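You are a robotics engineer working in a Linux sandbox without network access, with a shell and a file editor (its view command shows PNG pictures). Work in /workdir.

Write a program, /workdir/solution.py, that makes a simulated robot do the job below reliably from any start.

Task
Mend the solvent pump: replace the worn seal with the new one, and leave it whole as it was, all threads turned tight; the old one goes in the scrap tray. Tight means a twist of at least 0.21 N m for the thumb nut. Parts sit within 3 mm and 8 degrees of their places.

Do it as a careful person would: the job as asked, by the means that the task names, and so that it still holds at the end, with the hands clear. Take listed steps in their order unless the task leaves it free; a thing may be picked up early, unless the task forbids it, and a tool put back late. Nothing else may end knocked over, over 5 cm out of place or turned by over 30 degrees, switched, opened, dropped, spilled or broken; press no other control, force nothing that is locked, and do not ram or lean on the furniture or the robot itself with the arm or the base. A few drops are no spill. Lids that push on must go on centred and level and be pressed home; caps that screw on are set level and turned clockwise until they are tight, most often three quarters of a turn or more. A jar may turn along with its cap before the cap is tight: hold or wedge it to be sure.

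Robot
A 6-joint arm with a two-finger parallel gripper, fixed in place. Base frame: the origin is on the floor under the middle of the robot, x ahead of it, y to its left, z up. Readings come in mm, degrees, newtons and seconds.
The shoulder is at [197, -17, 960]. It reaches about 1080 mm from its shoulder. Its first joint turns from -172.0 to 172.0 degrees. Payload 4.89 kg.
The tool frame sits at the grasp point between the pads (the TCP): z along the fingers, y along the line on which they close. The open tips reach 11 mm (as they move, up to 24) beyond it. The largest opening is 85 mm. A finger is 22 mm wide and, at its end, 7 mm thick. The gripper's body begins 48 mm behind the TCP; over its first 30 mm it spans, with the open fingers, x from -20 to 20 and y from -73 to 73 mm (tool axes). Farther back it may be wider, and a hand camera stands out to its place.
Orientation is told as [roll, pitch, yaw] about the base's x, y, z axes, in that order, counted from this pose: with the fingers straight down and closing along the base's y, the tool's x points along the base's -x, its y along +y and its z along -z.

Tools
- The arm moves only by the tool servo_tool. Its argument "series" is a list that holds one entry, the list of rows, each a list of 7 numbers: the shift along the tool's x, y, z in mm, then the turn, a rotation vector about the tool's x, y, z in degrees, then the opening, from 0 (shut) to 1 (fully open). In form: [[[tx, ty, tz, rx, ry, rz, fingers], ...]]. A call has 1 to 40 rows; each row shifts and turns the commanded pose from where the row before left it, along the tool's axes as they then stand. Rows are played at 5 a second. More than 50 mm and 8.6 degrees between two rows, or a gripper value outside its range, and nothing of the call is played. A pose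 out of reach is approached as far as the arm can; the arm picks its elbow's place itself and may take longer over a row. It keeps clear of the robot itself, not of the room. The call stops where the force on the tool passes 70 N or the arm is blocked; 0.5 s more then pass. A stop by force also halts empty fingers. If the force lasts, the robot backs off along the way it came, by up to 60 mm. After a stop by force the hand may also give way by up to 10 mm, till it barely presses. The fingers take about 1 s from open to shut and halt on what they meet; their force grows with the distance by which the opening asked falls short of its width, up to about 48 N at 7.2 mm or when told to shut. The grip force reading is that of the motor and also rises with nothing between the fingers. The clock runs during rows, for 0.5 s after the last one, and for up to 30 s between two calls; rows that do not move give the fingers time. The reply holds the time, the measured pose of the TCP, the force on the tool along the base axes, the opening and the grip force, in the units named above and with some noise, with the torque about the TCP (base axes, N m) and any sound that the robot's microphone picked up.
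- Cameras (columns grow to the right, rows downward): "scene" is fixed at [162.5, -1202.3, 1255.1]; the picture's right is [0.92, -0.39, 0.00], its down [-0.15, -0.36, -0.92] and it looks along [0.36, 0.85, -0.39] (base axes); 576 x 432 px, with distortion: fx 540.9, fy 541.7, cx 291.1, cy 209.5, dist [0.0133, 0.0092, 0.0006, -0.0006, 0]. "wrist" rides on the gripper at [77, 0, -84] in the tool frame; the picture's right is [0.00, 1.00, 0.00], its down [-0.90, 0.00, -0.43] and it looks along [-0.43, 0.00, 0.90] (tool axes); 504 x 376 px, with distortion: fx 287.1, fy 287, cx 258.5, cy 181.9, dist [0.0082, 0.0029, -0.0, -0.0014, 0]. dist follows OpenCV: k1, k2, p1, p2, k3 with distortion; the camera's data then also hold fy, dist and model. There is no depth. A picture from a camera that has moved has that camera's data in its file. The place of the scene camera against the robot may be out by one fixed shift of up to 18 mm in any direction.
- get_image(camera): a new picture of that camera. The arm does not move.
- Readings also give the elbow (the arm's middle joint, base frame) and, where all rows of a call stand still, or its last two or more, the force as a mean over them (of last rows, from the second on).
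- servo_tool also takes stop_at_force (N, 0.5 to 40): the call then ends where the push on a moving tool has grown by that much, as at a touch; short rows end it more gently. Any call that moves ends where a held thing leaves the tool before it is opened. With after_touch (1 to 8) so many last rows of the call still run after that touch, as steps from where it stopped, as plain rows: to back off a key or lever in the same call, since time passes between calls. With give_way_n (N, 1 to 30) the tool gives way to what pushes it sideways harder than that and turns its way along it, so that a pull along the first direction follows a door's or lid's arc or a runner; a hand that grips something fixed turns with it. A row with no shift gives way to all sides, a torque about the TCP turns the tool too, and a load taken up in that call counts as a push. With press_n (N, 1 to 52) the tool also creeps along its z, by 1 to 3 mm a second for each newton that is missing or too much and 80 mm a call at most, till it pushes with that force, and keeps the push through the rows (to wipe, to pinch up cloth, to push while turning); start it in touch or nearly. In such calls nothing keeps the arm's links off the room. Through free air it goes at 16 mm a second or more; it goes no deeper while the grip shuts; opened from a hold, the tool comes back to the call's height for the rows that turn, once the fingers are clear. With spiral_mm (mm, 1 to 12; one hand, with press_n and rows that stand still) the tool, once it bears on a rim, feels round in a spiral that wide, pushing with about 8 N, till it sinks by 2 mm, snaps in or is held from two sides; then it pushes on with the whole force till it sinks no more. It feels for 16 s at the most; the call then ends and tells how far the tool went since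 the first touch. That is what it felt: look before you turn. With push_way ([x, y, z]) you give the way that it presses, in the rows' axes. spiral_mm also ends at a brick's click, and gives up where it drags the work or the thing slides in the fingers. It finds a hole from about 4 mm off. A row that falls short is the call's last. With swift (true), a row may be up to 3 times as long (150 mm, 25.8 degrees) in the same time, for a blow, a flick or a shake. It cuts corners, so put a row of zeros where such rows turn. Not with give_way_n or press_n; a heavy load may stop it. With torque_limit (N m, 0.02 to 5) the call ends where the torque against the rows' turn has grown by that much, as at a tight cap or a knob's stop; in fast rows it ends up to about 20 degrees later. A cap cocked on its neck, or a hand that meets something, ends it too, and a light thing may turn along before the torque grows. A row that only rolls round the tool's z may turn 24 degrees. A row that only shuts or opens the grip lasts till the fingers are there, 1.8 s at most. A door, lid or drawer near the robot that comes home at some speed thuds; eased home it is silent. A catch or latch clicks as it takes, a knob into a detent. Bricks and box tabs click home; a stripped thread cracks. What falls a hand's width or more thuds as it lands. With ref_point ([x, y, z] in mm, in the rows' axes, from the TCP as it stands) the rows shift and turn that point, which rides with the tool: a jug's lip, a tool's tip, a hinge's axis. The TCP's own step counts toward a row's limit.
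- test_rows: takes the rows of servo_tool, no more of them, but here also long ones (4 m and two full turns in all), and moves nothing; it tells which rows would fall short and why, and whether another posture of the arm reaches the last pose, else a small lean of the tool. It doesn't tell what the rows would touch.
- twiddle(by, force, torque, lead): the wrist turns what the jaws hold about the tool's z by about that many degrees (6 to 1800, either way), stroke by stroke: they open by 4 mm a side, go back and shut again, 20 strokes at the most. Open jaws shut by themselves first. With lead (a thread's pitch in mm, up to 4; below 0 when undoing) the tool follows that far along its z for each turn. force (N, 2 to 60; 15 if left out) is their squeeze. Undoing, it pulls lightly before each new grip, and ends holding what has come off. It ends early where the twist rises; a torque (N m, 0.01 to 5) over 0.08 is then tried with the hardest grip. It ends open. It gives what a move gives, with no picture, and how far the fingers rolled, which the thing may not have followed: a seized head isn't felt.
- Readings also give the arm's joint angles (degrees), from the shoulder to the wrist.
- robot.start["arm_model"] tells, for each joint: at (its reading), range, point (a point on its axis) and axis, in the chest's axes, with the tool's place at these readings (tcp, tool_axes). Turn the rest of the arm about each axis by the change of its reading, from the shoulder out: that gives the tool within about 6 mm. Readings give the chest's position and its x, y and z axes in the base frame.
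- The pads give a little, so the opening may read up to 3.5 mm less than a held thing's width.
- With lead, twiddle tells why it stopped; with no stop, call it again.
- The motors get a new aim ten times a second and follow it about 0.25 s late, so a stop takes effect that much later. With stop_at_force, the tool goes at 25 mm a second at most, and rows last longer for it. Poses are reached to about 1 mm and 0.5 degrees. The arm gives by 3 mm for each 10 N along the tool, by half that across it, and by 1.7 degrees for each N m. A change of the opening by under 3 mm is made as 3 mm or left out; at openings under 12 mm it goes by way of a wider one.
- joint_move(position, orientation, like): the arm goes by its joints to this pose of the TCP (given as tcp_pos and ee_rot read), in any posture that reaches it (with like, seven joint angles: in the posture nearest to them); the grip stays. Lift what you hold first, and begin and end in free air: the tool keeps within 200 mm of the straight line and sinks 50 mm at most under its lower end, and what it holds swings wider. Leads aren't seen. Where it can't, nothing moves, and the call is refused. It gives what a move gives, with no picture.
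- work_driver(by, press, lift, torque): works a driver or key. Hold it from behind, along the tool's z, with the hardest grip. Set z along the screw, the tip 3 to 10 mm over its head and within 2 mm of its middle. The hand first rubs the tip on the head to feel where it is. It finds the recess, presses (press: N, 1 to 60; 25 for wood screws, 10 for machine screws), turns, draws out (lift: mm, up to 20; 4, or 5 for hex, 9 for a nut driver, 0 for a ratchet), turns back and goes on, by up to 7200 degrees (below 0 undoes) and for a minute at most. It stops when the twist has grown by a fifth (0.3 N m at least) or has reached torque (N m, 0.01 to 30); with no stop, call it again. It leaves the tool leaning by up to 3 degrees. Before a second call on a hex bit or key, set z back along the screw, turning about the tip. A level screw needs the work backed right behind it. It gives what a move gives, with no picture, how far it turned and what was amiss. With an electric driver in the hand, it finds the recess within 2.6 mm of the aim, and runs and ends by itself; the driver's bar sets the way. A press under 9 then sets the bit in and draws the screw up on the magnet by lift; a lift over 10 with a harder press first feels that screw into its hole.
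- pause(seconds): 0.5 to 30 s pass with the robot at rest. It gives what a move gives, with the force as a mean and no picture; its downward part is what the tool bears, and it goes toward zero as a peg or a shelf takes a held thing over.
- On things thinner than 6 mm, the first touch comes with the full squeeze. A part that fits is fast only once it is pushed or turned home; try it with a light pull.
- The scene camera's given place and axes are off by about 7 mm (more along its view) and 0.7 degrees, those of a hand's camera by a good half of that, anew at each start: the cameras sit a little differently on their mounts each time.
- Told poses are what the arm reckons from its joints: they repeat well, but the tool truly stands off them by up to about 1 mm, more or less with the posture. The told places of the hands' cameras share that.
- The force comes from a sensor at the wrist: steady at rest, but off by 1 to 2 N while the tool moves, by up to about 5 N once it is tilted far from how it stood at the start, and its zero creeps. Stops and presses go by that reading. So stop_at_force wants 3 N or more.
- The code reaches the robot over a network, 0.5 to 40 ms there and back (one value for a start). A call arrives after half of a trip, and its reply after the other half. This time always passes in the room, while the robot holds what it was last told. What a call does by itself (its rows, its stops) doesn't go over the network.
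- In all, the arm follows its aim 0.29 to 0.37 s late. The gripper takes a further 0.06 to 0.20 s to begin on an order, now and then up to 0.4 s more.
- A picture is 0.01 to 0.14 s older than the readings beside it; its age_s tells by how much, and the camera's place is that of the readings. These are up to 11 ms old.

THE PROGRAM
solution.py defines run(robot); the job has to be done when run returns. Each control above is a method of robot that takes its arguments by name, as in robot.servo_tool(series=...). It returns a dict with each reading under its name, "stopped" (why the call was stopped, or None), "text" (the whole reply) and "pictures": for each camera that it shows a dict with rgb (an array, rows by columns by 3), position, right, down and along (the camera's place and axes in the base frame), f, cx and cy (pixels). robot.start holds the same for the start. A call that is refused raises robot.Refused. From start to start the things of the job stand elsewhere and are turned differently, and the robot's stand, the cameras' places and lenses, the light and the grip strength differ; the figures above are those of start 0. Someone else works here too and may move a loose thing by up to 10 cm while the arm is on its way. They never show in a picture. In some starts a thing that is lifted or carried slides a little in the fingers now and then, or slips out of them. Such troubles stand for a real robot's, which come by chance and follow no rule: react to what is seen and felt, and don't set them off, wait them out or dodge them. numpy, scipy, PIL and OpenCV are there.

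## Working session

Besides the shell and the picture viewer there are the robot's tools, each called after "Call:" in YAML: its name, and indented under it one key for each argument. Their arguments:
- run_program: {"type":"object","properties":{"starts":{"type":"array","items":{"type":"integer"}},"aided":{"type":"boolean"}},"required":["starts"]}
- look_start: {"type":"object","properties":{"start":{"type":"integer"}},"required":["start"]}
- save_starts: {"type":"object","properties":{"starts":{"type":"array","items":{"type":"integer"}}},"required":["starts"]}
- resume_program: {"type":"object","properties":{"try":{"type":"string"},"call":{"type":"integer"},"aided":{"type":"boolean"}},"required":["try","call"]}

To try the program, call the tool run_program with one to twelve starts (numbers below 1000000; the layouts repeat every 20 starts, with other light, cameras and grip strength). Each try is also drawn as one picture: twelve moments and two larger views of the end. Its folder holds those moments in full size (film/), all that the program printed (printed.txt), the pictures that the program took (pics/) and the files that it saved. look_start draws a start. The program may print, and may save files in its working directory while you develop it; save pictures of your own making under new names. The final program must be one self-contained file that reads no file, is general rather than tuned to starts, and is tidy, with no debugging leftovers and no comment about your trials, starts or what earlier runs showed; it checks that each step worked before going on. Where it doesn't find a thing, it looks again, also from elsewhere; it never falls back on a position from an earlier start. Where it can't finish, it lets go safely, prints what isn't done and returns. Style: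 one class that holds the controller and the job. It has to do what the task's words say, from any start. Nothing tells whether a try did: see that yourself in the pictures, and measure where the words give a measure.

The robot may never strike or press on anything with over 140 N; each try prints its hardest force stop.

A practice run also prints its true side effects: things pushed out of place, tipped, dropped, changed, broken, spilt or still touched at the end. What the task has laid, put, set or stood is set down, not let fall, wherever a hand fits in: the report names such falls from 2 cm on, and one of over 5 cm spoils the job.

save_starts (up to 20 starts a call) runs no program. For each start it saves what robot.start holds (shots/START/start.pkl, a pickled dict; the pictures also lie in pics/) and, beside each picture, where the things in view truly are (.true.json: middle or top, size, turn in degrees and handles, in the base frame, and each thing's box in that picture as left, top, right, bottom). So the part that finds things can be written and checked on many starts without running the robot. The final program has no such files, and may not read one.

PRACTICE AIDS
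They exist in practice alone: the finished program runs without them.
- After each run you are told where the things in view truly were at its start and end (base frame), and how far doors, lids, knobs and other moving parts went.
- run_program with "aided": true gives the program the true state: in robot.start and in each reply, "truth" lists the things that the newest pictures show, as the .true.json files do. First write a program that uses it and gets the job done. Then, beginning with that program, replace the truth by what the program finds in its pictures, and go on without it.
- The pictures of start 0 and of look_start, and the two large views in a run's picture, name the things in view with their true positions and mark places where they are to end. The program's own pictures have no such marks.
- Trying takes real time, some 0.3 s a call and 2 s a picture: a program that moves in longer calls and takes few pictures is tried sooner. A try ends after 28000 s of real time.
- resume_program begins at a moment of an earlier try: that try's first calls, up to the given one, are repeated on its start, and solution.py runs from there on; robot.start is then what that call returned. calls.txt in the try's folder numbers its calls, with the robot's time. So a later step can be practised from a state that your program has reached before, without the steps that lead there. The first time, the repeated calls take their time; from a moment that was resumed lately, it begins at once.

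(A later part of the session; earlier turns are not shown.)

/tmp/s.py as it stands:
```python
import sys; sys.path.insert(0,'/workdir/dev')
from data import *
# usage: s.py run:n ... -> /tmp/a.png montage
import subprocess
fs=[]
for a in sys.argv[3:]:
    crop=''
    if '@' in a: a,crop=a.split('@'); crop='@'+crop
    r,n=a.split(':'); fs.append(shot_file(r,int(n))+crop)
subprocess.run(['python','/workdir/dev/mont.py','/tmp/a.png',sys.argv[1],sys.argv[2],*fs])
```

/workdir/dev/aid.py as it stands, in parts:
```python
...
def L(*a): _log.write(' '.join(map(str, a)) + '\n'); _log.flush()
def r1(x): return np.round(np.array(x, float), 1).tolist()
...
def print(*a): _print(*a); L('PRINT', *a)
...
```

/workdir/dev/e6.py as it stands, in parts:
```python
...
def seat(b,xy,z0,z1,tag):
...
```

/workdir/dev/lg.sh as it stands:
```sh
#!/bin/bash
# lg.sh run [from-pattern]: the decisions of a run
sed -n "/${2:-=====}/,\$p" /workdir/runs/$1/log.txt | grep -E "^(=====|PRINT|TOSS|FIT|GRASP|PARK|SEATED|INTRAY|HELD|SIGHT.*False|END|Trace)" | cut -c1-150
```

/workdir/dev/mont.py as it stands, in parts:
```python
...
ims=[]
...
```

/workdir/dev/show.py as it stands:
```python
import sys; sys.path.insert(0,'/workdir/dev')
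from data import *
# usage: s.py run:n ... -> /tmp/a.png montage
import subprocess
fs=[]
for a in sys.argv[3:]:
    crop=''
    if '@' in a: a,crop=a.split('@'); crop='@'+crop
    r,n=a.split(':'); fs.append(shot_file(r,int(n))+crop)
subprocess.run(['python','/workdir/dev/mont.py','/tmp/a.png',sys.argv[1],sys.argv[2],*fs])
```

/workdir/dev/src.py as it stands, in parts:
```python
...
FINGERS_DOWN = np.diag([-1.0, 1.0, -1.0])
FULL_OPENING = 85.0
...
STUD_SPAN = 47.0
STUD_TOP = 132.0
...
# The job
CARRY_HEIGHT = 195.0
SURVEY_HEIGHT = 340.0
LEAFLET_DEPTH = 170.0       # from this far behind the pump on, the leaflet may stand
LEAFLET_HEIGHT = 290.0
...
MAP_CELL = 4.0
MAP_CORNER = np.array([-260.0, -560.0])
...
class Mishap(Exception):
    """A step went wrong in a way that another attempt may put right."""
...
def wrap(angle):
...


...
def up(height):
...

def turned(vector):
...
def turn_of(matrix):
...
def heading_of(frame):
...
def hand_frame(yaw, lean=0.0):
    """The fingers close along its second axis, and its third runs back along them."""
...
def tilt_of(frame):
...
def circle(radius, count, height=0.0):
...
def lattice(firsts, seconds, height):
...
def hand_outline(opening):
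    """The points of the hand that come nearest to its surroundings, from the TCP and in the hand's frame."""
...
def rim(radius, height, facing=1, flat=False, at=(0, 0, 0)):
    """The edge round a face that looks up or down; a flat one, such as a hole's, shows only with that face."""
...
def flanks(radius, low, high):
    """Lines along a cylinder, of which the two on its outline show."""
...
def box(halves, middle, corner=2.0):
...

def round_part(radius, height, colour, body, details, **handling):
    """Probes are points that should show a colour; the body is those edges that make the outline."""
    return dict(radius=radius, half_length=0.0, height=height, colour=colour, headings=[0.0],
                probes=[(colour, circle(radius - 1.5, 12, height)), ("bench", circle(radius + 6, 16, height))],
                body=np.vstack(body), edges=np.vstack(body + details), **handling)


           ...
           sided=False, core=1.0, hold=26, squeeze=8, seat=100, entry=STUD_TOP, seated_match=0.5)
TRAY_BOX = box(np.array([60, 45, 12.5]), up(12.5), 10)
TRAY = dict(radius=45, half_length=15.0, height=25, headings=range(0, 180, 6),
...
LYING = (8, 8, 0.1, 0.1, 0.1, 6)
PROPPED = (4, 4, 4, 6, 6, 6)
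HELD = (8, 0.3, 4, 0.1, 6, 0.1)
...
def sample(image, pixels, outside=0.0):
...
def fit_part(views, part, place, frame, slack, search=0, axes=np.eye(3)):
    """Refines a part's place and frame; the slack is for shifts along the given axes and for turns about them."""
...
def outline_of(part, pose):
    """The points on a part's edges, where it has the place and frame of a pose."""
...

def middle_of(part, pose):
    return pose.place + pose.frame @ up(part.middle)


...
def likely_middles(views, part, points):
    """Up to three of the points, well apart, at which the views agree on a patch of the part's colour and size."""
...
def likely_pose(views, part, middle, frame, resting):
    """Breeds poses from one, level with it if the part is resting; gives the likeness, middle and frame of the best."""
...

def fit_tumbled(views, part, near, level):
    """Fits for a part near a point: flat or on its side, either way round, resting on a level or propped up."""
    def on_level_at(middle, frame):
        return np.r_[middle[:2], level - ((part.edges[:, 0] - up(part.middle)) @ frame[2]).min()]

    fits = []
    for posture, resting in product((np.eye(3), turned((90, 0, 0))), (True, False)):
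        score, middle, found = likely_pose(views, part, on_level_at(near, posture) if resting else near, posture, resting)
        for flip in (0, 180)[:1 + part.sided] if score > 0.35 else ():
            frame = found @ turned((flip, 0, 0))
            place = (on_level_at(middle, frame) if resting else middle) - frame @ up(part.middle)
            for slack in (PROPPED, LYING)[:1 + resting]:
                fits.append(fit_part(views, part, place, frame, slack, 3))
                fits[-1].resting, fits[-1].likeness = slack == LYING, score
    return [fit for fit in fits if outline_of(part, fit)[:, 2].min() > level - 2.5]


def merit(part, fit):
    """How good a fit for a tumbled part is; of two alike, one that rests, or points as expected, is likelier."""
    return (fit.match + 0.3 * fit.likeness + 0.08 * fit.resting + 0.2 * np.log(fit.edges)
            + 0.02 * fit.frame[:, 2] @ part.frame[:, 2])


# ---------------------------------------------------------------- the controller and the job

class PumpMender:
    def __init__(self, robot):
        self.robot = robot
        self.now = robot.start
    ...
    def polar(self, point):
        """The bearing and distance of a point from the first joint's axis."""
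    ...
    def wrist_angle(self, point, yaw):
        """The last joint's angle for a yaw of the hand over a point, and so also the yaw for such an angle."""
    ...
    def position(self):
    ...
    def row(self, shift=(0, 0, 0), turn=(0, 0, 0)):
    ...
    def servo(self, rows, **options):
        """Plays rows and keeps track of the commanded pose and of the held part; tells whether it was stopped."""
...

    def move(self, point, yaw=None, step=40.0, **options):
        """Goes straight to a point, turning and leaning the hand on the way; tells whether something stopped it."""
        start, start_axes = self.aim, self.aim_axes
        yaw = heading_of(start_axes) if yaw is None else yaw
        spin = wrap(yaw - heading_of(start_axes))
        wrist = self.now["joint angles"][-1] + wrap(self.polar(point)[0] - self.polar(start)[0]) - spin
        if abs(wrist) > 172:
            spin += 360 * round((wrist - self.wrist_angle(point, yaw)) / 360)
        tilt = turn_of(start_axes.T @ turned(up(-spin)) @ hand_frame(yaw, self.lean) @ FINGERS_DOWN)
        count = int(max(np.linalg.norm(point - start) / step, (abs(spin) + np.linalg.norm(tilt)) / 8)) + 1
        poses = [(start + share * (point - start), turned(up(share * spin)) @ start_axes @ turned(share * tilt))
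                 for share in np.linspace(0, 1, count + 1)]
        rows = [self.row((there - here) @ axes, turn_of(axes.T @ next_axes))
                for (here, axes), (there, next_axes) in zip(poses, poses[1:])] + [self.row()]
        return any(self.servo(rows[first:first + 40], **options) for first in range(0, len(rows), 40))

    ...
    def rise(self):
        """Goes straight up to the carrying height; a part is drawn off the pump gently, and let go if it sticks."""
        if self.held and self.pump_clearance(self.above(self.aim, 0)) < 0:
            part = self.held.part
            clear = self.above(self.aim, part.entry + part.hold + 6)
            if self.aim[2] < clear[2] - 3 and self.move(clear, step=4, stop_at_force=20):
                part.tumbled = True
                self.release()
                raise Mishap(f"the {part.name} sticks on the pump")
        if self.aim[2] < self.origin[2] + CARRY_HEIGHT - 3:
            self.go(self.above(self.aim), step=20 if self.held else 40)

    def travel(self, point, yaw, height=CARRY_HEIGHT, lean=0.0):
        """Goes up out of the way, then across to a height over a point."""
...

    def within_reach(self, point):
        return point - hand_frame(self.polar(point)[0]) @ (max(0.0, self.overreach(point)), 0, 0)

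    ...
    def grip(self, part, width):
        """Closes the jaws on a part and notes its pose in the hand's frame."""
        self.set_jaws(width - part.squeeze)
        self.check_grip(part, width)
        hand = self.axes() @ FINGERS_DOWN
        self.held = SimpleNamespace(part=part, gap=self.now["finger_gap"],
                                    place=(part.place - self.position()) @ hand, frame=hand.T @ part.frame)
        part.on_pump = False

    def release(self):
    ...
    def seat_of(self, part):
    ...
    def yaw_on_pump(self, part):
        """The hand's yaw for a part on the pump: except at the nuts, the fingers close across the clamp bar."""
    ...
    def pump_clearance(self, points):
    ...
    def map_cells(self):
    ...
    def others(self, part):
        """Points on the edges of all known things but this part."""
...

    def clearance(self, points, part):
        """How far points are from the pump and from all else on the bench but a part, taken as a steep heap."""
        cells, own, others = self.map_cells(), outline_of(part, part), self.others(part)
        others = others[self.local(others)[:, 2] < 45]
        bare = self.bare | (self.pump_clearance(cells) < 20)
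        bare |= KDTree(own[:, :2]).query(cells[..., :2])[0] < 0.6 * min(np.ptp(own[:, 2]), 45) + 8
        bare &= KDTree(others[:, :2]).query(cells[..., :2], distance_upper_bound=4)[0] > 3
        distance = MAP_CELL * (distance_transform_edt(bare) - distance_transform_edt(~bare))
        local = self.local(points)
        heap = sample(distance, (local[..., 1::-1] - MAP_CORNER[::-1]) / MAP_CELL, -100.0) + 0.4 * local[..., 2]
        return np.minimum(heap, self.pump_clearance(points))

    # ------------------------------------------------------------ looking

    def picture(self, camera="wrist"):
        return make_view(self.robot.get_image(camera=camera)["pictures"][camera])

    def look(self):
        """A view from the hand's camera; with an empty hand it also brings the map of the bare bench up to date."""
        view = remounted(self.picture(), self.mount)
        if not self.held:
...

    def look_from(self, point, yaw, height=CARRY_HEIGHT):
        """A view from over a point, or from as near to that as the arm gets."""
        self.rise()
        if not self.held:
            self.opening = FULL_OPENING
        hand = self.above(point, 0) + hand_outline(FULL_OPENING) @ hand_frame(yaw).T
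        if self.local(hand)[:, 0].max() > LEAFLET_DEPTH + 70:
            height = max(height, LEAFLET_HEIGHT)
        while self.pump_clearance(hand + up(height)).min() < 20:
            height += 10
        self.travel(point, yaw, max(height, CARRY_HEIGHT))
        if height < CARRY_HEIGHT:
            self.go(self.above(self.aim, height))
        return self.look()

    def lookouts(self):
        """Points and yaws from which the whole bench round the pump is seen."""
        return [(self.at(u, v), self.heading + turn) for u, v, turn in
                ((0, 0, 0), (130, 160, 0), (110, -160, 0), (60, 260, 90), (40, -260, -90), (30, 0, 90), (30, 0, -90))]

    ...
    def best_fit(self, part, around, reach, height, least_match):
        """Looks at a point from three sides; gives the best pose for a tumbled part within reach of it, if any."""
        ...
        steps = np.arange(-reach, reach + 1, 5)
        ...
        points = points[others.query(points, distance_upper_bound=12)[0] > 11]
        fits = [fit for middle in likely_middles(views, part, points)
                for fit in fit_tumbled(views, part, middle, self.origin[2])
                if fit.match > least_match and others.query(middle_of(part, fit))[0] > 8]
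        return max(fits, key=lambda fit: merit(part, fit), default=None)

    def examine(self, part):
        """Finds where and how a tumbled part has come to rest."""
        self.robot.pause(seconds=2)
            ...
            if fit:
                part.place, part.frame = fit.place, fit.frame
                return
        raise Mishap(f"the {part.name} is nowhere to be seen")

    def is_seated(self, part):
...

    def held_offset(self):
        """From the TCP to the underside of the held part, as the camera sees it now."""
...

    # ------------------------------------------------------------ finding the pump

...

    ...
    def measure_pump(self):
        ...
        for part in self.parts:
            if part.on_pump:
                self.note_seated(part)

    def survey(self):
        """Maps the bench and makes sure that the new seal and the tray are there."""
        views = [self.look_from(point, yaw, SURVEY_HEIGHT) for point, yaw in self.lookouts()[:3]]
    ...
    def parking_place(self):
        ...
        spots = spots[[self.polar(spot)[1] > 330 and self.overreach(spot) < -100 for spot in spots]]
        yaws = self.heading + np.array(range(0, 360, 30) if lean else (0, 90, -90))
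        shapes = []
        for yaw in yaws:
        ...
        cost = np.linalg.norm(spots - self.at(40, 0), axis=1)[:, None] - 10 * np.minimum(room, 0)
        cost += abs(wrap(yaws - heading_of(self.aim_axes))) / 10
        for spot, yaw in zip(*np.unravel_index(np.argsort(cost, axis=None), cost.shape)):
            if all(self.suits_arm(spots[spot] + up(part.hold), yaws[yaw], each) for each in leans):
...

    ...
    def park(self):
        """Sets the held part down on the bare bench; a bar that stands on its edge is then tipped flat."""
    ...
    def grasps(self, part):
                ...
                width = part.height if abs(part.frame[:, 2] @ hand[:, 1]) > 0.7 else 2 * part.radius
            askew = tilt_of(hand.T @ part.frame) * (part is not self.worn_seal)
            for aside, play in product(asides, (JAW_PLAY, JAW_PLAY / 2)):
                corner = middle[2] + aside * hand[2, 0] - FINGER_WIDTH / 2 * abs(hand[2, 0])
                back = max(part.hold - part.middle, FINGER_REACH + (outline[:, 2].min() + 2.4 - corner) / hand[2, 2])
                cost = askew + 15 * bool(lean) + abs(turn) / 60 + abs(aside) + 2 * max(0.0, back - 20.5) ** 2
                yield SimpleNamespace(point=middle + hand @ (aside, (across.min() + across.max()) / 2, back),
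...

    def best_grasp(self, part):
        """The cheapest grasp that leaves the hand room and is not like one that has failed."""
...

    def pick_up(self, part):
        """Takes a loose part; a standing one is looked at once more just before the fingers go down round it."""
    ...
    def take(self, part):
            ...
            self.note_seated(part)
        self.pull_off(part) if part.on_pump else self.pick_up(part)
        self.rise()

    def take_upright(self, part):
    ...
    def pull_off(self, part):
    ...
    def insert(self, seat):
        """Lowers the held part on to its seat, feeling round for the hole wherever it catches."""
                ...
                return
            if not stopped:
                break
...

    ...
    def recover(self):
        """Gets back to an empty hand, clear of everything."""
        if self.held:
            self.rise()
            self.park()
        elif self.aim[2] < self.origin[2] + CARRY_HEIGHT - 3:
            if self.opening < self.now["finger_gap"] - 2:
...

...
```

```bash
cd /workdir && cp dev/src.py dev/src_v3c.py && python - <<'E'
s=open('dev/src.py').read()
def rep(a,b,n=1):
    global s
    assert s.count(a)==n,(a,s.count(a))
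    s=s.replace(a,b)
i=s.index('def round_part('); j=s.index('TRAY_BOX =')
s=s[:i]+'''def loose_part(body, details, **facts):
    """The body is those edges that make the outline, the details are the others. Among the facts:

    probes: points that show a colour when it stands on the bench; core: the share of its radius that shows its own
    colour; tilts: those at which it can rest; sided: whether it matters which way up it is; middle, hold: the heights
    of its middle and of the TCP over its underside; squeeze: how far beyond its width the jaws are told to close;
    entry, seat: the heights at which it begins to go on the pump and sits there; seated_match: the share of its
    edges that then shows at least."""
    usual = dict(half_length=0.0, headings=[0.0], core=1.0, tilts=(0, 90), sided=True, seated_match=0.5)
    return {**usual, **facts, "body": np.vstack(body), "edges": np.vstack(body + details)}


def round_part(radius, height, colour, body, details, **facts):
    probes = [(colour, circle(radius - 1.5, 12, height)), ("bench", circle(radius + 6, 16, height))]
    return loose_part(body, details, radius=radius, height=height, colour=colour, probes=probes, **facts)


def seal_part(colour, spring_radii):
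    return round_part(12, 12, colour, [rim(12, 12), rim(11.9, 0, -1), flanks(12, 0, 12)],
                      [rim(5.3, 0, -1, flat=True)] + [rim(radius, 12, flat=True) for radius in (5.3, *spring_radii)],
                      sided=bool(spring_radii), middle=6, hold=26, squeeze=5, entry=90, seat=60, seated_match=0.36)


WORN_SEAL = seal_part("warm", ())
NEW_SEAL = seal_part("green", (7.3, 9.9))
NUT = round_part(14, 15, "warm", [rim(13.7, 15), rim(13.7, 5.3, -1), flanks(13.7, 5, 15)],
                 [rim(3, 15, flat=True), rim(3, 0, -1, flat=True), rim(6, 0, -1, flat=True)],
                 middle=10, hold=27, squeeze=6, entry=STUD_TOP, seat=112, seated_match=0.55)
HEAD = round_part(22, 40, "not bench",
                  [rim(21.2, 40), rim(22, 0.7, -1), flanks(22, 0, 40), rim(4.8, 62), flanks(5.5, 46, 58)],
                  [rim(13, 0, -1, flat=True)],
                  core=0.72, tilts=(0, 90, 127), middle=20, hold=40, squeeze=8, entry=90, seat=60)
BAR = loose_part([box(np.array([62, 14, 6]), up(6))],
                 [rim(radius, 6 + 6 * facing, facing, True, (along, 0, 0)) for facing in (-1, 1)
                  for radius, along in ((7.5, 0), (3.6, -STUD_SPAN), (3.6, STUD_SPAN))],
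                 radius=14, half_length=48.0, height=12, colour="navy", headings=range(0, 180, 4),
                 probes=[("navy", lattice((-25, 25, -56, -36, -14, 14, 36, 56), (-9, 9), 12)),
                         ("bench", np.vstack([lattice((-50, -20, 20, 50), (-22, 22), 12),
                                              lattice((-69, 69), (-7, 7), 12)]))],
                 sided=False, middle=6, hold=26, squeeze=8, entry=STUD_TOP, seat=100)
'''+s[j:]
i=s.index('def fit_tumbled('); j=s.index('def merit(')
s=s[:i]+'''def fit_tumbled(views, part, near, level):
    """Fits for a part near a point: at each of its tilts, either way round, resting on a level or propped up."""
    def on_level_at(middle, frame):
        return np.r_[middle[:2], level - ((part.edges[:, 0] - up(part.middle)) @ frame[2]).min()]

    fits = []
    for tilt, resting in product(part.tilts, (True, False)):
        frame = turned((tilt, 0, 0))
        score, middle, found = likely_pose(views, part, on_level_at(near, frame) if resting else near, frame, resting)
        for flip in (0, 180)[:1 + part.sided] if score > 0.5 else ():
            frame = found @ turned((flip, 0, 0))
            place = (on_level_at(middle, frame) if resting else middle) - frame @ up(part.middle)
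            for slack in (PROPPED, LYING)[:1 + resting]:
                fits.append(fit_part(views, part, place, frame, slack, 3))
                fits[-1].resting, fits[-1].likeness = slack == LYING, score
    return [fit for fit in fits if outline_of(part, fit)[:, 2].min() > level - 2.5]


def fit_cocked(views, part, seat):
    """Fits for a part that has caught on the pump over its seat, where its colour may not tell it from the pump."""
    leans = [np.zeros(3), *circle(20, 6)]
    fits = [fit_part(views, part, seat + up(lift), turned(lean), PROPPED, 6) for lift, lean in product((10, 24), leans)]
    for fit in fits:
        fit.resting, fit.likeness = False, 0.5
    return fits


'''+s[j:]
rep('''        fits = [fit for middle in likely_middles(views, part, points)
                for fit in fit_tumbled(views, part, middle, self.origin[2])
                if fit.match > least_match and others.query(middle_of(part, fit))[0] > 8]
''','''        fits = [fit for middle in likely_middles(views, part, points)
                for fit in fit_tumbled(views, part, middle, self.origin[2])]
        if part is self.head and np.linalg.norm((around - self.origin)[:2]) < reach:
            fits += fit_cocked(views, part, self.seat_of(part))
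        fits = [fit for fit in fits if fit.match > least_match and others.query(middle_of(part, fit))[0] > 8]
''')
open('dev/src.py','w').write(s)
E
timeout 570 python dev/replay.py 016 019 -p head
```

```text
ok  16.65:278 ump head wide z31  t0   15s | R s0.63 m0.94 e2   t0   | f s0.63 m0.94 e2   t0  
ok  16.65:285 ump head near z31  t0   11s | R s0.75 m0.73 e2   t0   | R s0.75 m0.71 e2   t0  
ok  16.65:312 ump head wide z31  t0   15s | f s0.86 m0.90 e1   t0   | R s0.50 m0.90 e1   t0  
ok  16.65:319 ump head near z31  t0   5s | R s0.68 m0.69 e1   t0   | f s0.75 m0.70 e1   t0  
ok  16.65:346 ump head wide z31  t0   16s | f s0.85 m0.89 e1   t0   | f s0.51 m0.35 e15  t93 
ok  16.65:353 ump head near z31  t0   4s | R s0.69 m0.71 e2   t0   | f s0.77 m0.72 e2   t0  
ok  16.65:380 ump head wide z31  t0   15s | f s0.85 m0.90 e2   t0   | R s0.50 m0.90 e2   t0  
ok  16.65:387 ump head near z31  t0   8s | R s0.67 m0.73 e2   t0   | R s0.67 m0.72 e2   t0  
ok  19.200:192 ump head wide z31  t0   15s | R s0.57 m0.95 e1   t0   | f s0.57 m0.94 e1   t0  
ok  19.200:199 ump head near z31  t0   7s | R s0.71 m0.78 e0   t0   | f s0.71 m0.78 e1   t0  
ok  19.200:222 ump head wide z31  t0   11s | R s0.73 m0.94 e0   t0   | f s0.86 m0.96 e1   t0  
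ok  19.202:119 ump head wide z31  t0   13s | R s0.72 m0.93 e0   t0   | f s0.92 m0.93 e0   t0  
ok  19.202:126 ump head near z31  t0   5s | R s0.82 m0.78 e0   t0   | f s0.82 m0.79 e0   t0  
ok  19.202:150 ump head wide z22  t90  14s | R s0.77 m0.75 e1   t90  | f s0.94 m0.72 e2   t92 
ok  19.202:157 ump head near z22  t90  5s | R s0.89 m0.67 e1   t90  | f s0.92 m0.66 e1   t89 
ok  19.202:182 ump head wide z22  t127 16s | R s0.75 m0.75 e1   t127 | f s0.81 m0.76 e1   t126
ok  19.202:189 ump head near z22  t127 9s | R s0.79 m0.74 e1   t127 | R s0.79 m0.74 e1   t127
ok  19.202:200 ump head wide z22  t127 15s | R s0.87 m0.72 e1   t127 | f s0.90 m0.74 e1   t126
ok  19.202:218 ump head wide z22  t127 13s | f s0.87 m0.73 e2   t126 | R s0.79 m0.68 e1   t127
BAD 19.202:224 ump head wide z22  t127 14s | 
ok  19.202:230 ump head wide z22  t127 12s | R s0.73 m0.76 e1   t127 | f s0.73 m0.77 e2   t126
neg 19.202:248 ump head wide  13s | 
neg 19.203:181 ump head wide  15s | 
neg 19.203:187 ump head wide  13s | 
neg 19.203:193 ump head wide  13s | 
neg 19.203:199 ump head wide  15s | 
BAD 19.203:205 ump head wide z-718 t90  9s | 
neg 19.203:211 ump head wide  14s | 
ok  19.205:422 ump head wide z102 t23  12s | f s0.50 m0.76 e2   t23  | f s0.50 m0.75 e2   t24 
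ok  19.205:434 ump head wide z102 t23  15s | f s0.50 m0.50 e3   t21  | f s0.50 m0.46 e3   t25 
ok  19.205:440 ump head wide z102 t23  16s | f s0.50 m0.33 e1   t23  | f s0.50 m0.30 e4   t24 
BAD 19.205:446 ump head wide z102 t23  12s | 
BAD 19.205:452 ump head wide z102 t23  10s | 
ok  19.207:119 ump head wide z31  t0   16s | R s0.79 m0.89 e1   t0   | f s0.99 m0.91 e1   t1  
ok  19.207:126 ump head near z31  t0   5s | R s0.80 m0.76 e1   t0   | f s0.85 m0.76 e1   t0  
ok  19.207:252 ump head near z31  t0   5s | R s0.81 m0.76 e1   t0   | f s0.85 m0.75 e0   t0  
ok  19.209:182 ump head wide z22  t90  13s | R s0.72 m0.72 e2   t90  | f s0.72 m0.72 e1   t89 
ok  19.209:189 ump head near z22  t90  10s | f s0.74 m0.39 e3   t93 
BAD 19.209:198 ump head wide z22  t90  14s | 
ok  19.209:204 ump head wide z22  t90  17s | R s0.61 m0.61 e1   t90  | f s0.85 m0.59 e1   t88 
neg 19.209:220 ump head wide  14s | 
ok  19.209:226 ump head wide z22  t90  12s | R s0.68 m0.64 e2   t90  | f s0.68 m0.65 e1   t89 
neg 19.209:242 ump head wide  7s | 
ok  19.212:391 ump head wide z22  t90  13s | R s0.73 m0.76 e1   t90  | f s0.89 m0.76 e1   t91 
ok  19.212:398 ump head near z22  t90  10s | R s0.84 m0.67 e1   t90  | R s0.84 m0.67 e1   t90 
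ok  19.212:429 ump head wide z31  t0   14s | R s0.72 m0.88 e1   t0   | f s0.87 m0.90 e1   t0  
ok  19.212:436 ump head near z31  t0   5s | R s0.82 m0.75 e1   t0   | f s0.86 m0.76 e1   t0  
neg 19.212:459 ump head wide  14s | f s0.65 m0.33 e999 t61 
neg 19.212:465 ump head wide  13s | 
neg 19.212:471 ump head wide  13s | 
neg 19.212:477 ump head wide  16s | R s0.60 m0.30 e999 t90  | f s0.60 m0.34 e999 t92 
neg 19.212:483 ump head wide  10s | 
neg 19.212:489 ump head wide  12s | 
```

```bash
cd /workdir && for s in 209 212 203; do echo "-- $s"; sed -n '/TOSS pump head/,$p' runs/019_start$s/log.txt | grep -E "TOSS|PIC|^#[0-9]+ (servo|pause)" | awk '/ servo | pause /{for(i=1;i<=NF;i++) if($i=="t") t=$(i+1); next} /TOSS/{print; next} {match($0,/pump_head\[[^]]*\]y[-0-9]*t[0-9]*/); if(RSTART){p=substr($0,RSTART+9,RLENGTH-9); if(p!=last) printf "%s:%s  ", t, p; last=p}}' | cut -c1-1500; echo; done
```

```text
-- 209
TOSS pump head [170.1, 269.0, 194.5]
375.3:[775, -191, 762]y34t90  TOSS pump head [151.9, 218.7, 195.4]

-- 212
TOSS pump head [39.8, 249.0, 175.2]
784.8:[649, -214, 762]y-107t90  864.6:[572, -264, 771]y-105t0  TOSS pump head [1.7, 69.9, 195.5]
927.2:[-232, -193, 22]y137t90  930.5:[-210, -213, 22]y137t90  

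-- 203
TOSS pump head [70.5, -140.4, 194.5]
424.0:[-172, 787, 22]y-10t90  
```

```bash
cd /workdir && python dev/show.py 3 1.2 $(python - <<'E'
import json
F=[json.loads(l) for l in open('/workdir/runs/019_start209/fits.jsonl')]
for f in F:
    if f['pics'][0] in (182,189): print(*[f'019_start209:{n}' for n in f['pics']])
E
); dev/lg.sh 019_start209 "TOSS pump head" | head -40
```

```text
TOSS pump head [170.1, 269.0, 194.5]
PRINT Setback: let go for practice.
SEATED pump head False
FIT pump head reach 220 ('R', [140.4, 235.2, 22.0], 'tilt', 90, 'match', 0.76) true tilt 90 err 1.7
FIT pump head reach 40 None true tilt 90 err None
FIT pump head reach 220 None true tilt 90 err None
FIT pump head reach 220 ('R', [140.5, 235.0, 22.0], 'tilt', 90, 'match', 0.61) true tilt 90 err 1.4
FIT pump head reach 40 None true tilt 90 err None
FIT pump head reach 220 None true tilt 90 err None
FIT pump head reach 220 ('R', [140.1, 235.0, 22.0], 'tilt', 90, 'match', 0.68) true tilt 90 err 1.8
FIT pump head reach 40 None true tilt 90 err None
FIT pump head reach 220 None true tilt 90 err None
PRINT Setback: the pump head is nowhere to be seen.
SEATED pump head False
FIT pump head reach 220 ('R', [140.8, 235.4, 22.0], 'tilt', 90, 'match', 0.74) true tilt 90 err 1.6
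FIT pump head reach 40 None true tilt 90 err None
FIT pump head reach 220 None true tilt 90 err None
FIT pump head reach 220 ('R', [140.8, 235.2, 22.0], 'tilt', 90, 'match', 0.62) true tilt 90 err 1.4
FIT pump head reach 40 None true tilt 90 err None
FIT pump head reach 220 None true tilt 90 err None
FIT pump head reach 220 ('R', [140.2, 235.0, 22.0], 'tilt', 90, 'match', 0.68) true tilt 90 err 1.7
FIT pump head reach 40 None true tilt 90 err None
FIT pump head reach 220 None true tilt 90 err None
PRINT Setback: the pump head is nowhere to be seen.
SEATED pump head False
FIT pump head reach 220 ('R', [140.5, 235.4, 22.0], 'tilt', 90, 'match', 0.76) true tilt 90 err 1.7
FIT pump head reach 40 None true tilt 90 err None
FIT pump head reach 220 None true tilt 90 err None
FIT pump head reach 220 ('R', [140.3, 235.1, 22.0], 'tilt', 90, 'match', 0.6) true tilt 90 err 1.6
FIT pump head reach 40 None true tilt 90 err None
FIT pump head reach 220 None true tilt 90 err None
FIT pump head reach 220 ('R', [140.1, 235.1, 22.0], 'tilt', 90, 'match', 0.69) true tilt 90 err 1.9
FIT pump head reach 40 None true tilt 90 err None
FIT pump head reach 220 None true tilt 90 err None
PRINT Setback: the pump head is nowhere to be seen.
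SEATED pump head False
FIT pump head reach 220 ('R', [140.4, 235.5, 22.0], 'tilt', 90, 'match', 0.72) true tilt 90 err 1.7
FIT pump head reach 40 None true tilt 90 err None
FIT pump head reach 220 None true tilt 90 err None
FIT pump head reach 220 ('R', [140.5, 235.0, 22.0], 'tilt', 90, 'match', 0.61) true tilt 90 err 1.4
```

View /tmp/a.png

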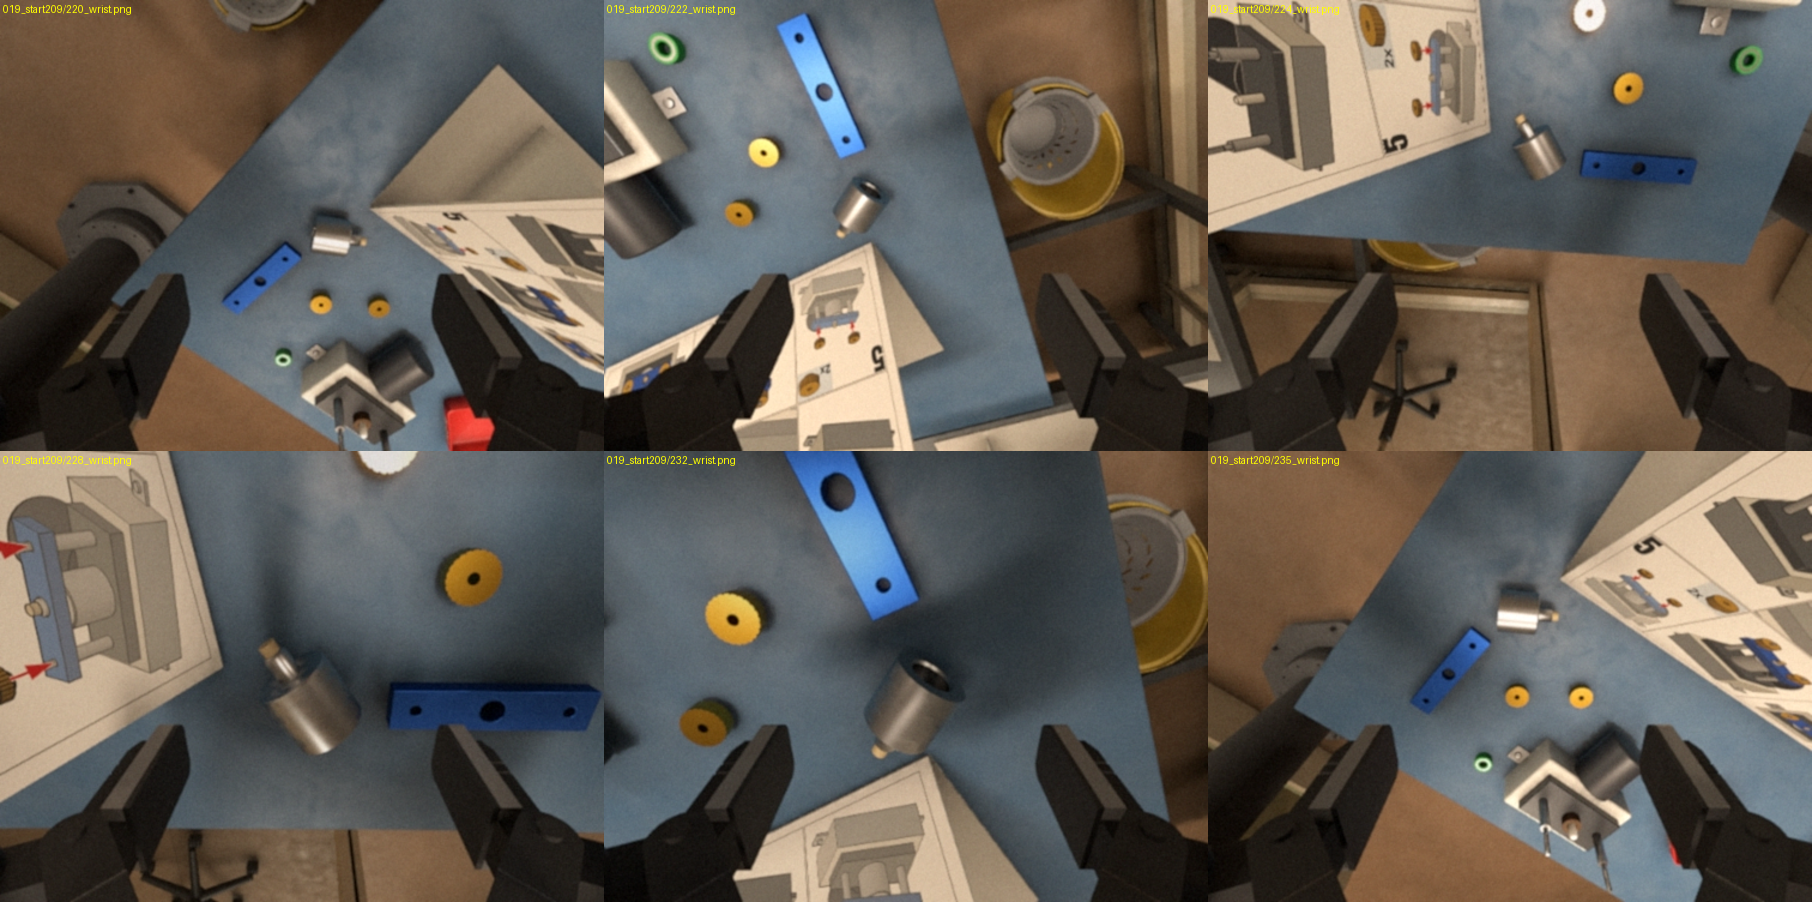

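```bash
cd /workdir && python - <<'E'
s=open('dev/src.py').read()
def rep(a,b,n=1):
    global s
    assert s.count(a)==n,(a,s.count(a))
    s=s.replace(a,b)
def between(a,b,new):
    global s
    i=s.index(a); j=s.index(b,i); s=s[:i]+new+s[j:]
rep('if score > 0.5 else ()','if score > 0.55 else ()')
rep('''CARRY_HEIGHT = 195.0
''','''TRAVEL_HEIGHT = 195.0       # of the TCP, where the empty hand passes over everything but the leaflet
CARRY_MARGIN = 12.0
CARRY_LIFT = 30.0
''')
s=s.replace('CARRY_HEIGHT','TRAVEL_HEIGHT')
rep('''def middle_of(part, pose):''','''def box_gaps(thing, points):
    """How far points lie beside the upright box round a thing, and how far above it."""
    frame = hand_frame(np.degrees(np.arctan2(thing.frame[1, 0], thing.frame[0, 0])))
    outline, points = outline_of(thing, thing) @ frame, points @ frame
    beyond = np.maximum(points - outline.max(0), outline.min(0) - points)
    return np.maximum(beyond[..., 0], beyond[..., 1]), points[..., 2] - outline[:, 2].max()


def middle_of(part, pose):''')
between('    def move(self, point','    def within_reach(','''    def path(self, point, yaw, step):
        """Poses on the straight way to a point, along which the hand turns to a yaw and takes on its lean."""
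        start, start_axes = self.aim, self.aim_axes
        yaw = heading_of(start_axes) if yaw is None else yaw
        spin = wrap(yaw - heading_of(start_axes))
        wrist = self.now["joint angles"][-1] + wrap(self.polar(point)[0] - self.polar(start)[0]) - spin
        if abs(wrist) > 172:
            spin += 360 * round((wrist - self.wrist_angle(point, yaw)) / 360)
        tilt = turn_of(start_axes.T @ turned(up(-spin)) @ hand_frame(yaw, self.lean) @ FINGERS_DOWN)
        count = int(max(np.linalg.norm(point - start) / step, (abs(spin) + np.linalg.norm(tilt)) / 8)) + 1
        return [(start + share * (point - start), turned(up(share * spin)) @ start_axes @ turned(share * tilt))
                for share in np.linspace(0, 1, count + 1)[1:]]

    def follow(self, poses, **options):
        """Goes through poses; tells whether something stopped the hand."""
        rows = [self.row((there - here) @ axes, turn_of(axes.T @ next_axes))
                for (here, axes), (there, next_axes) in zip([(self.aim, self.aim_axes)] + poses, poses)] + [self.row()]
        return any(self.servo(rows[first:first + 40], **options) for first in range(0, len(rows), 40))

    def move(self, point, yaw=None, step=40.0, **options):
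        return self.follow(self.path(point, yaw, step), **options)

    def go(self, point, yaw=None, step=40.0, poses=None, **options):
        """Moves through what should be free air, straight or by given poses, and makes sure that the hand got there."""
        for _ in range(3):
            if self.follow(poses or self.path(point, yaw, step), **options):
                raise Mishap("the hand met something on its way")
            if np.linalg.norm(self.position() - point) < 2.5:
                return
            poses = None
        raise Mishap("the hand fell short of its aim")

    def above(self, point, height=TRAVEL_HEIGHT):
        return np.array([point[0], point[1], self.origin[2] + height])

    def rise(self):
        if self.aim[2] < self.origin[2] + TRAVEL_HEIGHT - 3:
            self.go(self.within_reach(self.above(self.aim)))

    def draw_off(self):
        """Lifts the held part gently if it is over the pump, and lets go of it if it sticks."""
        part = self.held.part
        clear = self.above(self.aim, part.entry + part.hold + 6)
        if self.pump_clearance(self.above(self.aim, 0)) < 0 and self.aim[2] < clear[2] - 3:
            if self.move(clear, step=4, stop_at_force=20):
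                part.tumbled = True
                self.release()
                raise Mishap(f"the {part.name} sticks on the pump")

    def carry(self, point, yaw):
        """Takes the held part across to a point, no higher than it must be, so that it has not far to fall."""
        held = self.held
        shape = np.vstack([held.place + held.part.edges[::5, 0] * (share, share, 1) @ held.frame.T
                           for share in (0, 0.5, 1)] + [hand_outline(held.gap)])
        poses = [(self.aim, self.aim_axes)] + self.path(np.r_[point[:2], self.aim[2]], yaw, 12)
        clouds = np.array([self.above(place, 0) + shape @ FINGERS_DOWN @ axes.T for place, axes in poses])
        needed = np.maximum(self.safe_height(clouds, CARRY_MARGIN, held.part),
                            CARRY_LIFT + self.origin[2] - clouds[..., 2].min(1))
        apart = abs(np.subtract.outer(range(len(poses)), range(len(poses))))
        heights = (needed - 22 * np.maximum(apart - 1, 0)).max(1)
        poses = [(self.above(place, height), axes) for (place, axes), height in zip(poses, heights)]
        self.draw_off()
        lift = [(place, self.aim_axes) for place, _ in self.path(poses[0][0], None, 20)]
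        self.go(poses[-1][0], yaw, poses=lift + poses[1:])

    def travel(self, point, yaw, height=TRAVEL_HEIGHT, lean=0.0):
        """Goes upright to over a point and leans there: an empty hand high out of the way, a held part low."""
        cross = self.carry if self.held else self.go
        if not self.held:
            self.rise()
        if self.lean:
            self.lean = 0.0
            cross(self.within_reach(self.aim), None)
        point = self.above(point, height)
        cross(self.within_reach(point), yaw)
        if lean:
            self.lean = lean
            cross(point, yaw)

''')
between('    def clearance(self, points, part):','    # ------------------------------------------------------------ looking','''    def clearance(self, points, *ignored):
        """How far points are from the pump, the things of the job and all else on the bench, taken as a steep heap."""
        cells = self.map_cells()
        bare = self.bare | (self.pump_clearance(cells) < 20)
        for thing in (self.tray, *ignored):
            bare |= box_gaps(thing, cells)[0] < 0.6 * thing.height + 10
        distance = MAP_CELL * (distance_transform_edt(bare) - distance_transform_edt(~bare))
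        local = self.local(points)
        heap = sample(distance, (local[..., 1::-1] - MAP_CORNER[::-1]) / MAP_CELL, -100.0) + 0.4 * local[..., 2]
        beside_wall, over_wall = box_gaps(self.tray, points)
        parts = [np.maximum(*box_gaps(part, points)) for part in self.parts
                 if not part.on_pump and not any(part is thing for thing in ignored)]
        return np.min([heap, self.pump_clearance(points), np.maximum(abs(beside_wall) - 2, over_wall), *parts], axis=0)

    def safe_height(self, clouds, margin, *ignored):
        """How far clouds of points must be raised to clear everything by a margin, up to the travelling height."""
        heights = np.arange(0, TRAVEL_HEIGHT, 5)
        room = self.clearance(clouds[..., None, :] + np.outer(heights, up(1)), *ignored).min(-2)
        return np.where(room < margin, heights + 5, 0).max(-1)

''')
between('    def look_from(','    def lookouts(','''    def look_from(self, point, yaw, height=TRAVEL_HEIGHT):
        """A view from over a point, or from as near to that as the arm gets."""
        self.rise()
        self.opening = FULL_OPENING
        hand = self.above(point, 0) + hand_outline(FULL_OPENING) @ hand_frame(yaw).T
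        if self.local(hand)[:, 0].max() > LEAFLET_DEPTH + 70:
            height = max(height, LEAFLET_HEIGHT)
        self.travel(point, yaw, max(height, TRAVEL_HEIGHT))
        if height < TRAVEL_HEIGHT:
            self.go(self.above(self.aim, max(height, self.safe_height(hand, 20))))
        return self.look()

''')
rep('''            if fit:
                part.place, part.frame = fit.place, fit.frame
                return
''','''            if fit or (rough and rough.match > 0.6):
                part.place, part.frame = (fit or rough).place, (fit or rough).frame
                return
''')
between('    def held_offset(','    # ------------------------------------------------------------ finding the pump','''    def check_hold(self):
        """Sees how the held part lies in the fingers now, for it may have slid."""
        held, hand = self.held, self.axes() @ FINGERS_DOWN
        fit = fit_part([self.look()], held.part, self.position() + hand @ held.place, hand @ held.frame, HELD, 12, hand)
        if fit.match > 0.4:
            held.place, held.frame = (fit.place - self.position()) @ hand, hand.T @ fit.frame

''')
rep('''        yaws = self.heading + np.array(range(0, 360, 30) if lean else (0, 90, -90))
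''','''        yaws = self.heading + np.arange(0, 360, 30)
''')
rep('''        cost += abs(wrap(yaws - heading_of(self.aim_axes))) / 10
''','''        cost += abs(wrap(yaws - heading_of(self.aim_axes))) / 3
''')
rep('''            askew = tilt_of(hand.T @ part.frame) * (part is not self.worn_seal)
''','''            askew = tilt_of(hand.T @ part.frame) * (part is not self.worn_seal)
            twist = turn if part is self.bar or part is self.head else wrap(heading + turn - self.yaw_on_pump(part))
''')
rep('''abs(turn) / 60 +''','''abs(twist) / 30 +''')
rep('''        self.pull_off(part) if part.on_pump else self.pick_up(part)
        self.rise()
''','''        if part.on_pump:
            self.pull_off(part)
        else:
            self.pick_up(part)
''')
between('''        part = self.held.part
        yaw = self.yaw_on_pump(part)
        self.travel(seat, yaw)''','''            if not stopped:''','''        part = self.held.part
        yaw = self.yaw_on_pump(part)
        home = seat - hand_frame(yaw) @ self.held.place
        self.travel(home, yaw)
        self.go(home + up(self.origin[2] + part.entry + 10 - seat[2]), yaw, step=20)
        for _ in range(4):
            stopped = self.move(home - up(10), yaw, step=2, stop_at_force=5)
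            if stopped and self.position()[2] < home[2] + 7:
                return
''')
rep('''        if self.held:
            self.rise()
            self.park()
''','''        if self.held:
            self.check_hold()
            self.park()
''')
open('dev/src.py','w').write(s)
a=open('dev/aid.py').read()
i=a.index('    def held_offset'); j=a.index('    def best_grasp')
a=a[:i]+'''    def check_hold(self):
        o = self.held.place; super().check_hold(); L('HELD', self.held.part.name, r1(self.held.place), 'was', r1(o))
    def go(self, point, yaw=None, step=40.0, poses=None, **k):
        if poses: L('CARRY', self.held.part.name, 'to', [int(c) for c in self.local(point)], [int(p[2] - self.origin[2] + self.held.place[2]) for p, _ in poses])
        return super().go(point, yaw, step, poses, **k)
'''+a[j:]
open('dev/aid.py','w').write(a)
E
python -c "import sys; sys.path.insert(0,'dev'); import src"; grep -n "def others" -A4 dev/src.py; cat dev/src.py dev/aid.py > solution.py
```

```text
707:    def others(self, part):
708-        """Points on the edges of all known things but this part."""
709-        return np.vstack([outline_of(thing, thing) for thing in (*self.parts, self.tray) if thing is not part])
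710-
711-    def clearance(self, points, *ignored):
```

```bash
cd /workdir && python - <<'E'
s=open('dev/src.py').read()
a='''                                    place=(part.place - self.position()) @ hand, frame=hand.T @ part.frame)
'''
assert a in s
s=s.replace(a,a+'''        across = outline_of(part, self.held)[:, 1]
        self.held.place[1] -= (across.min() + across.max()) / 2
''').replace("Closes the jaws on a part and notes its pose in the hand's frame.","Closes the jaws on a part, which centres it between them, and notes its pose in the hand's frame.")
open('dev/src.py','w').write(s)
E
cat dev/src.py dev/aid.py > solution.py
```

```text
(no output)
```

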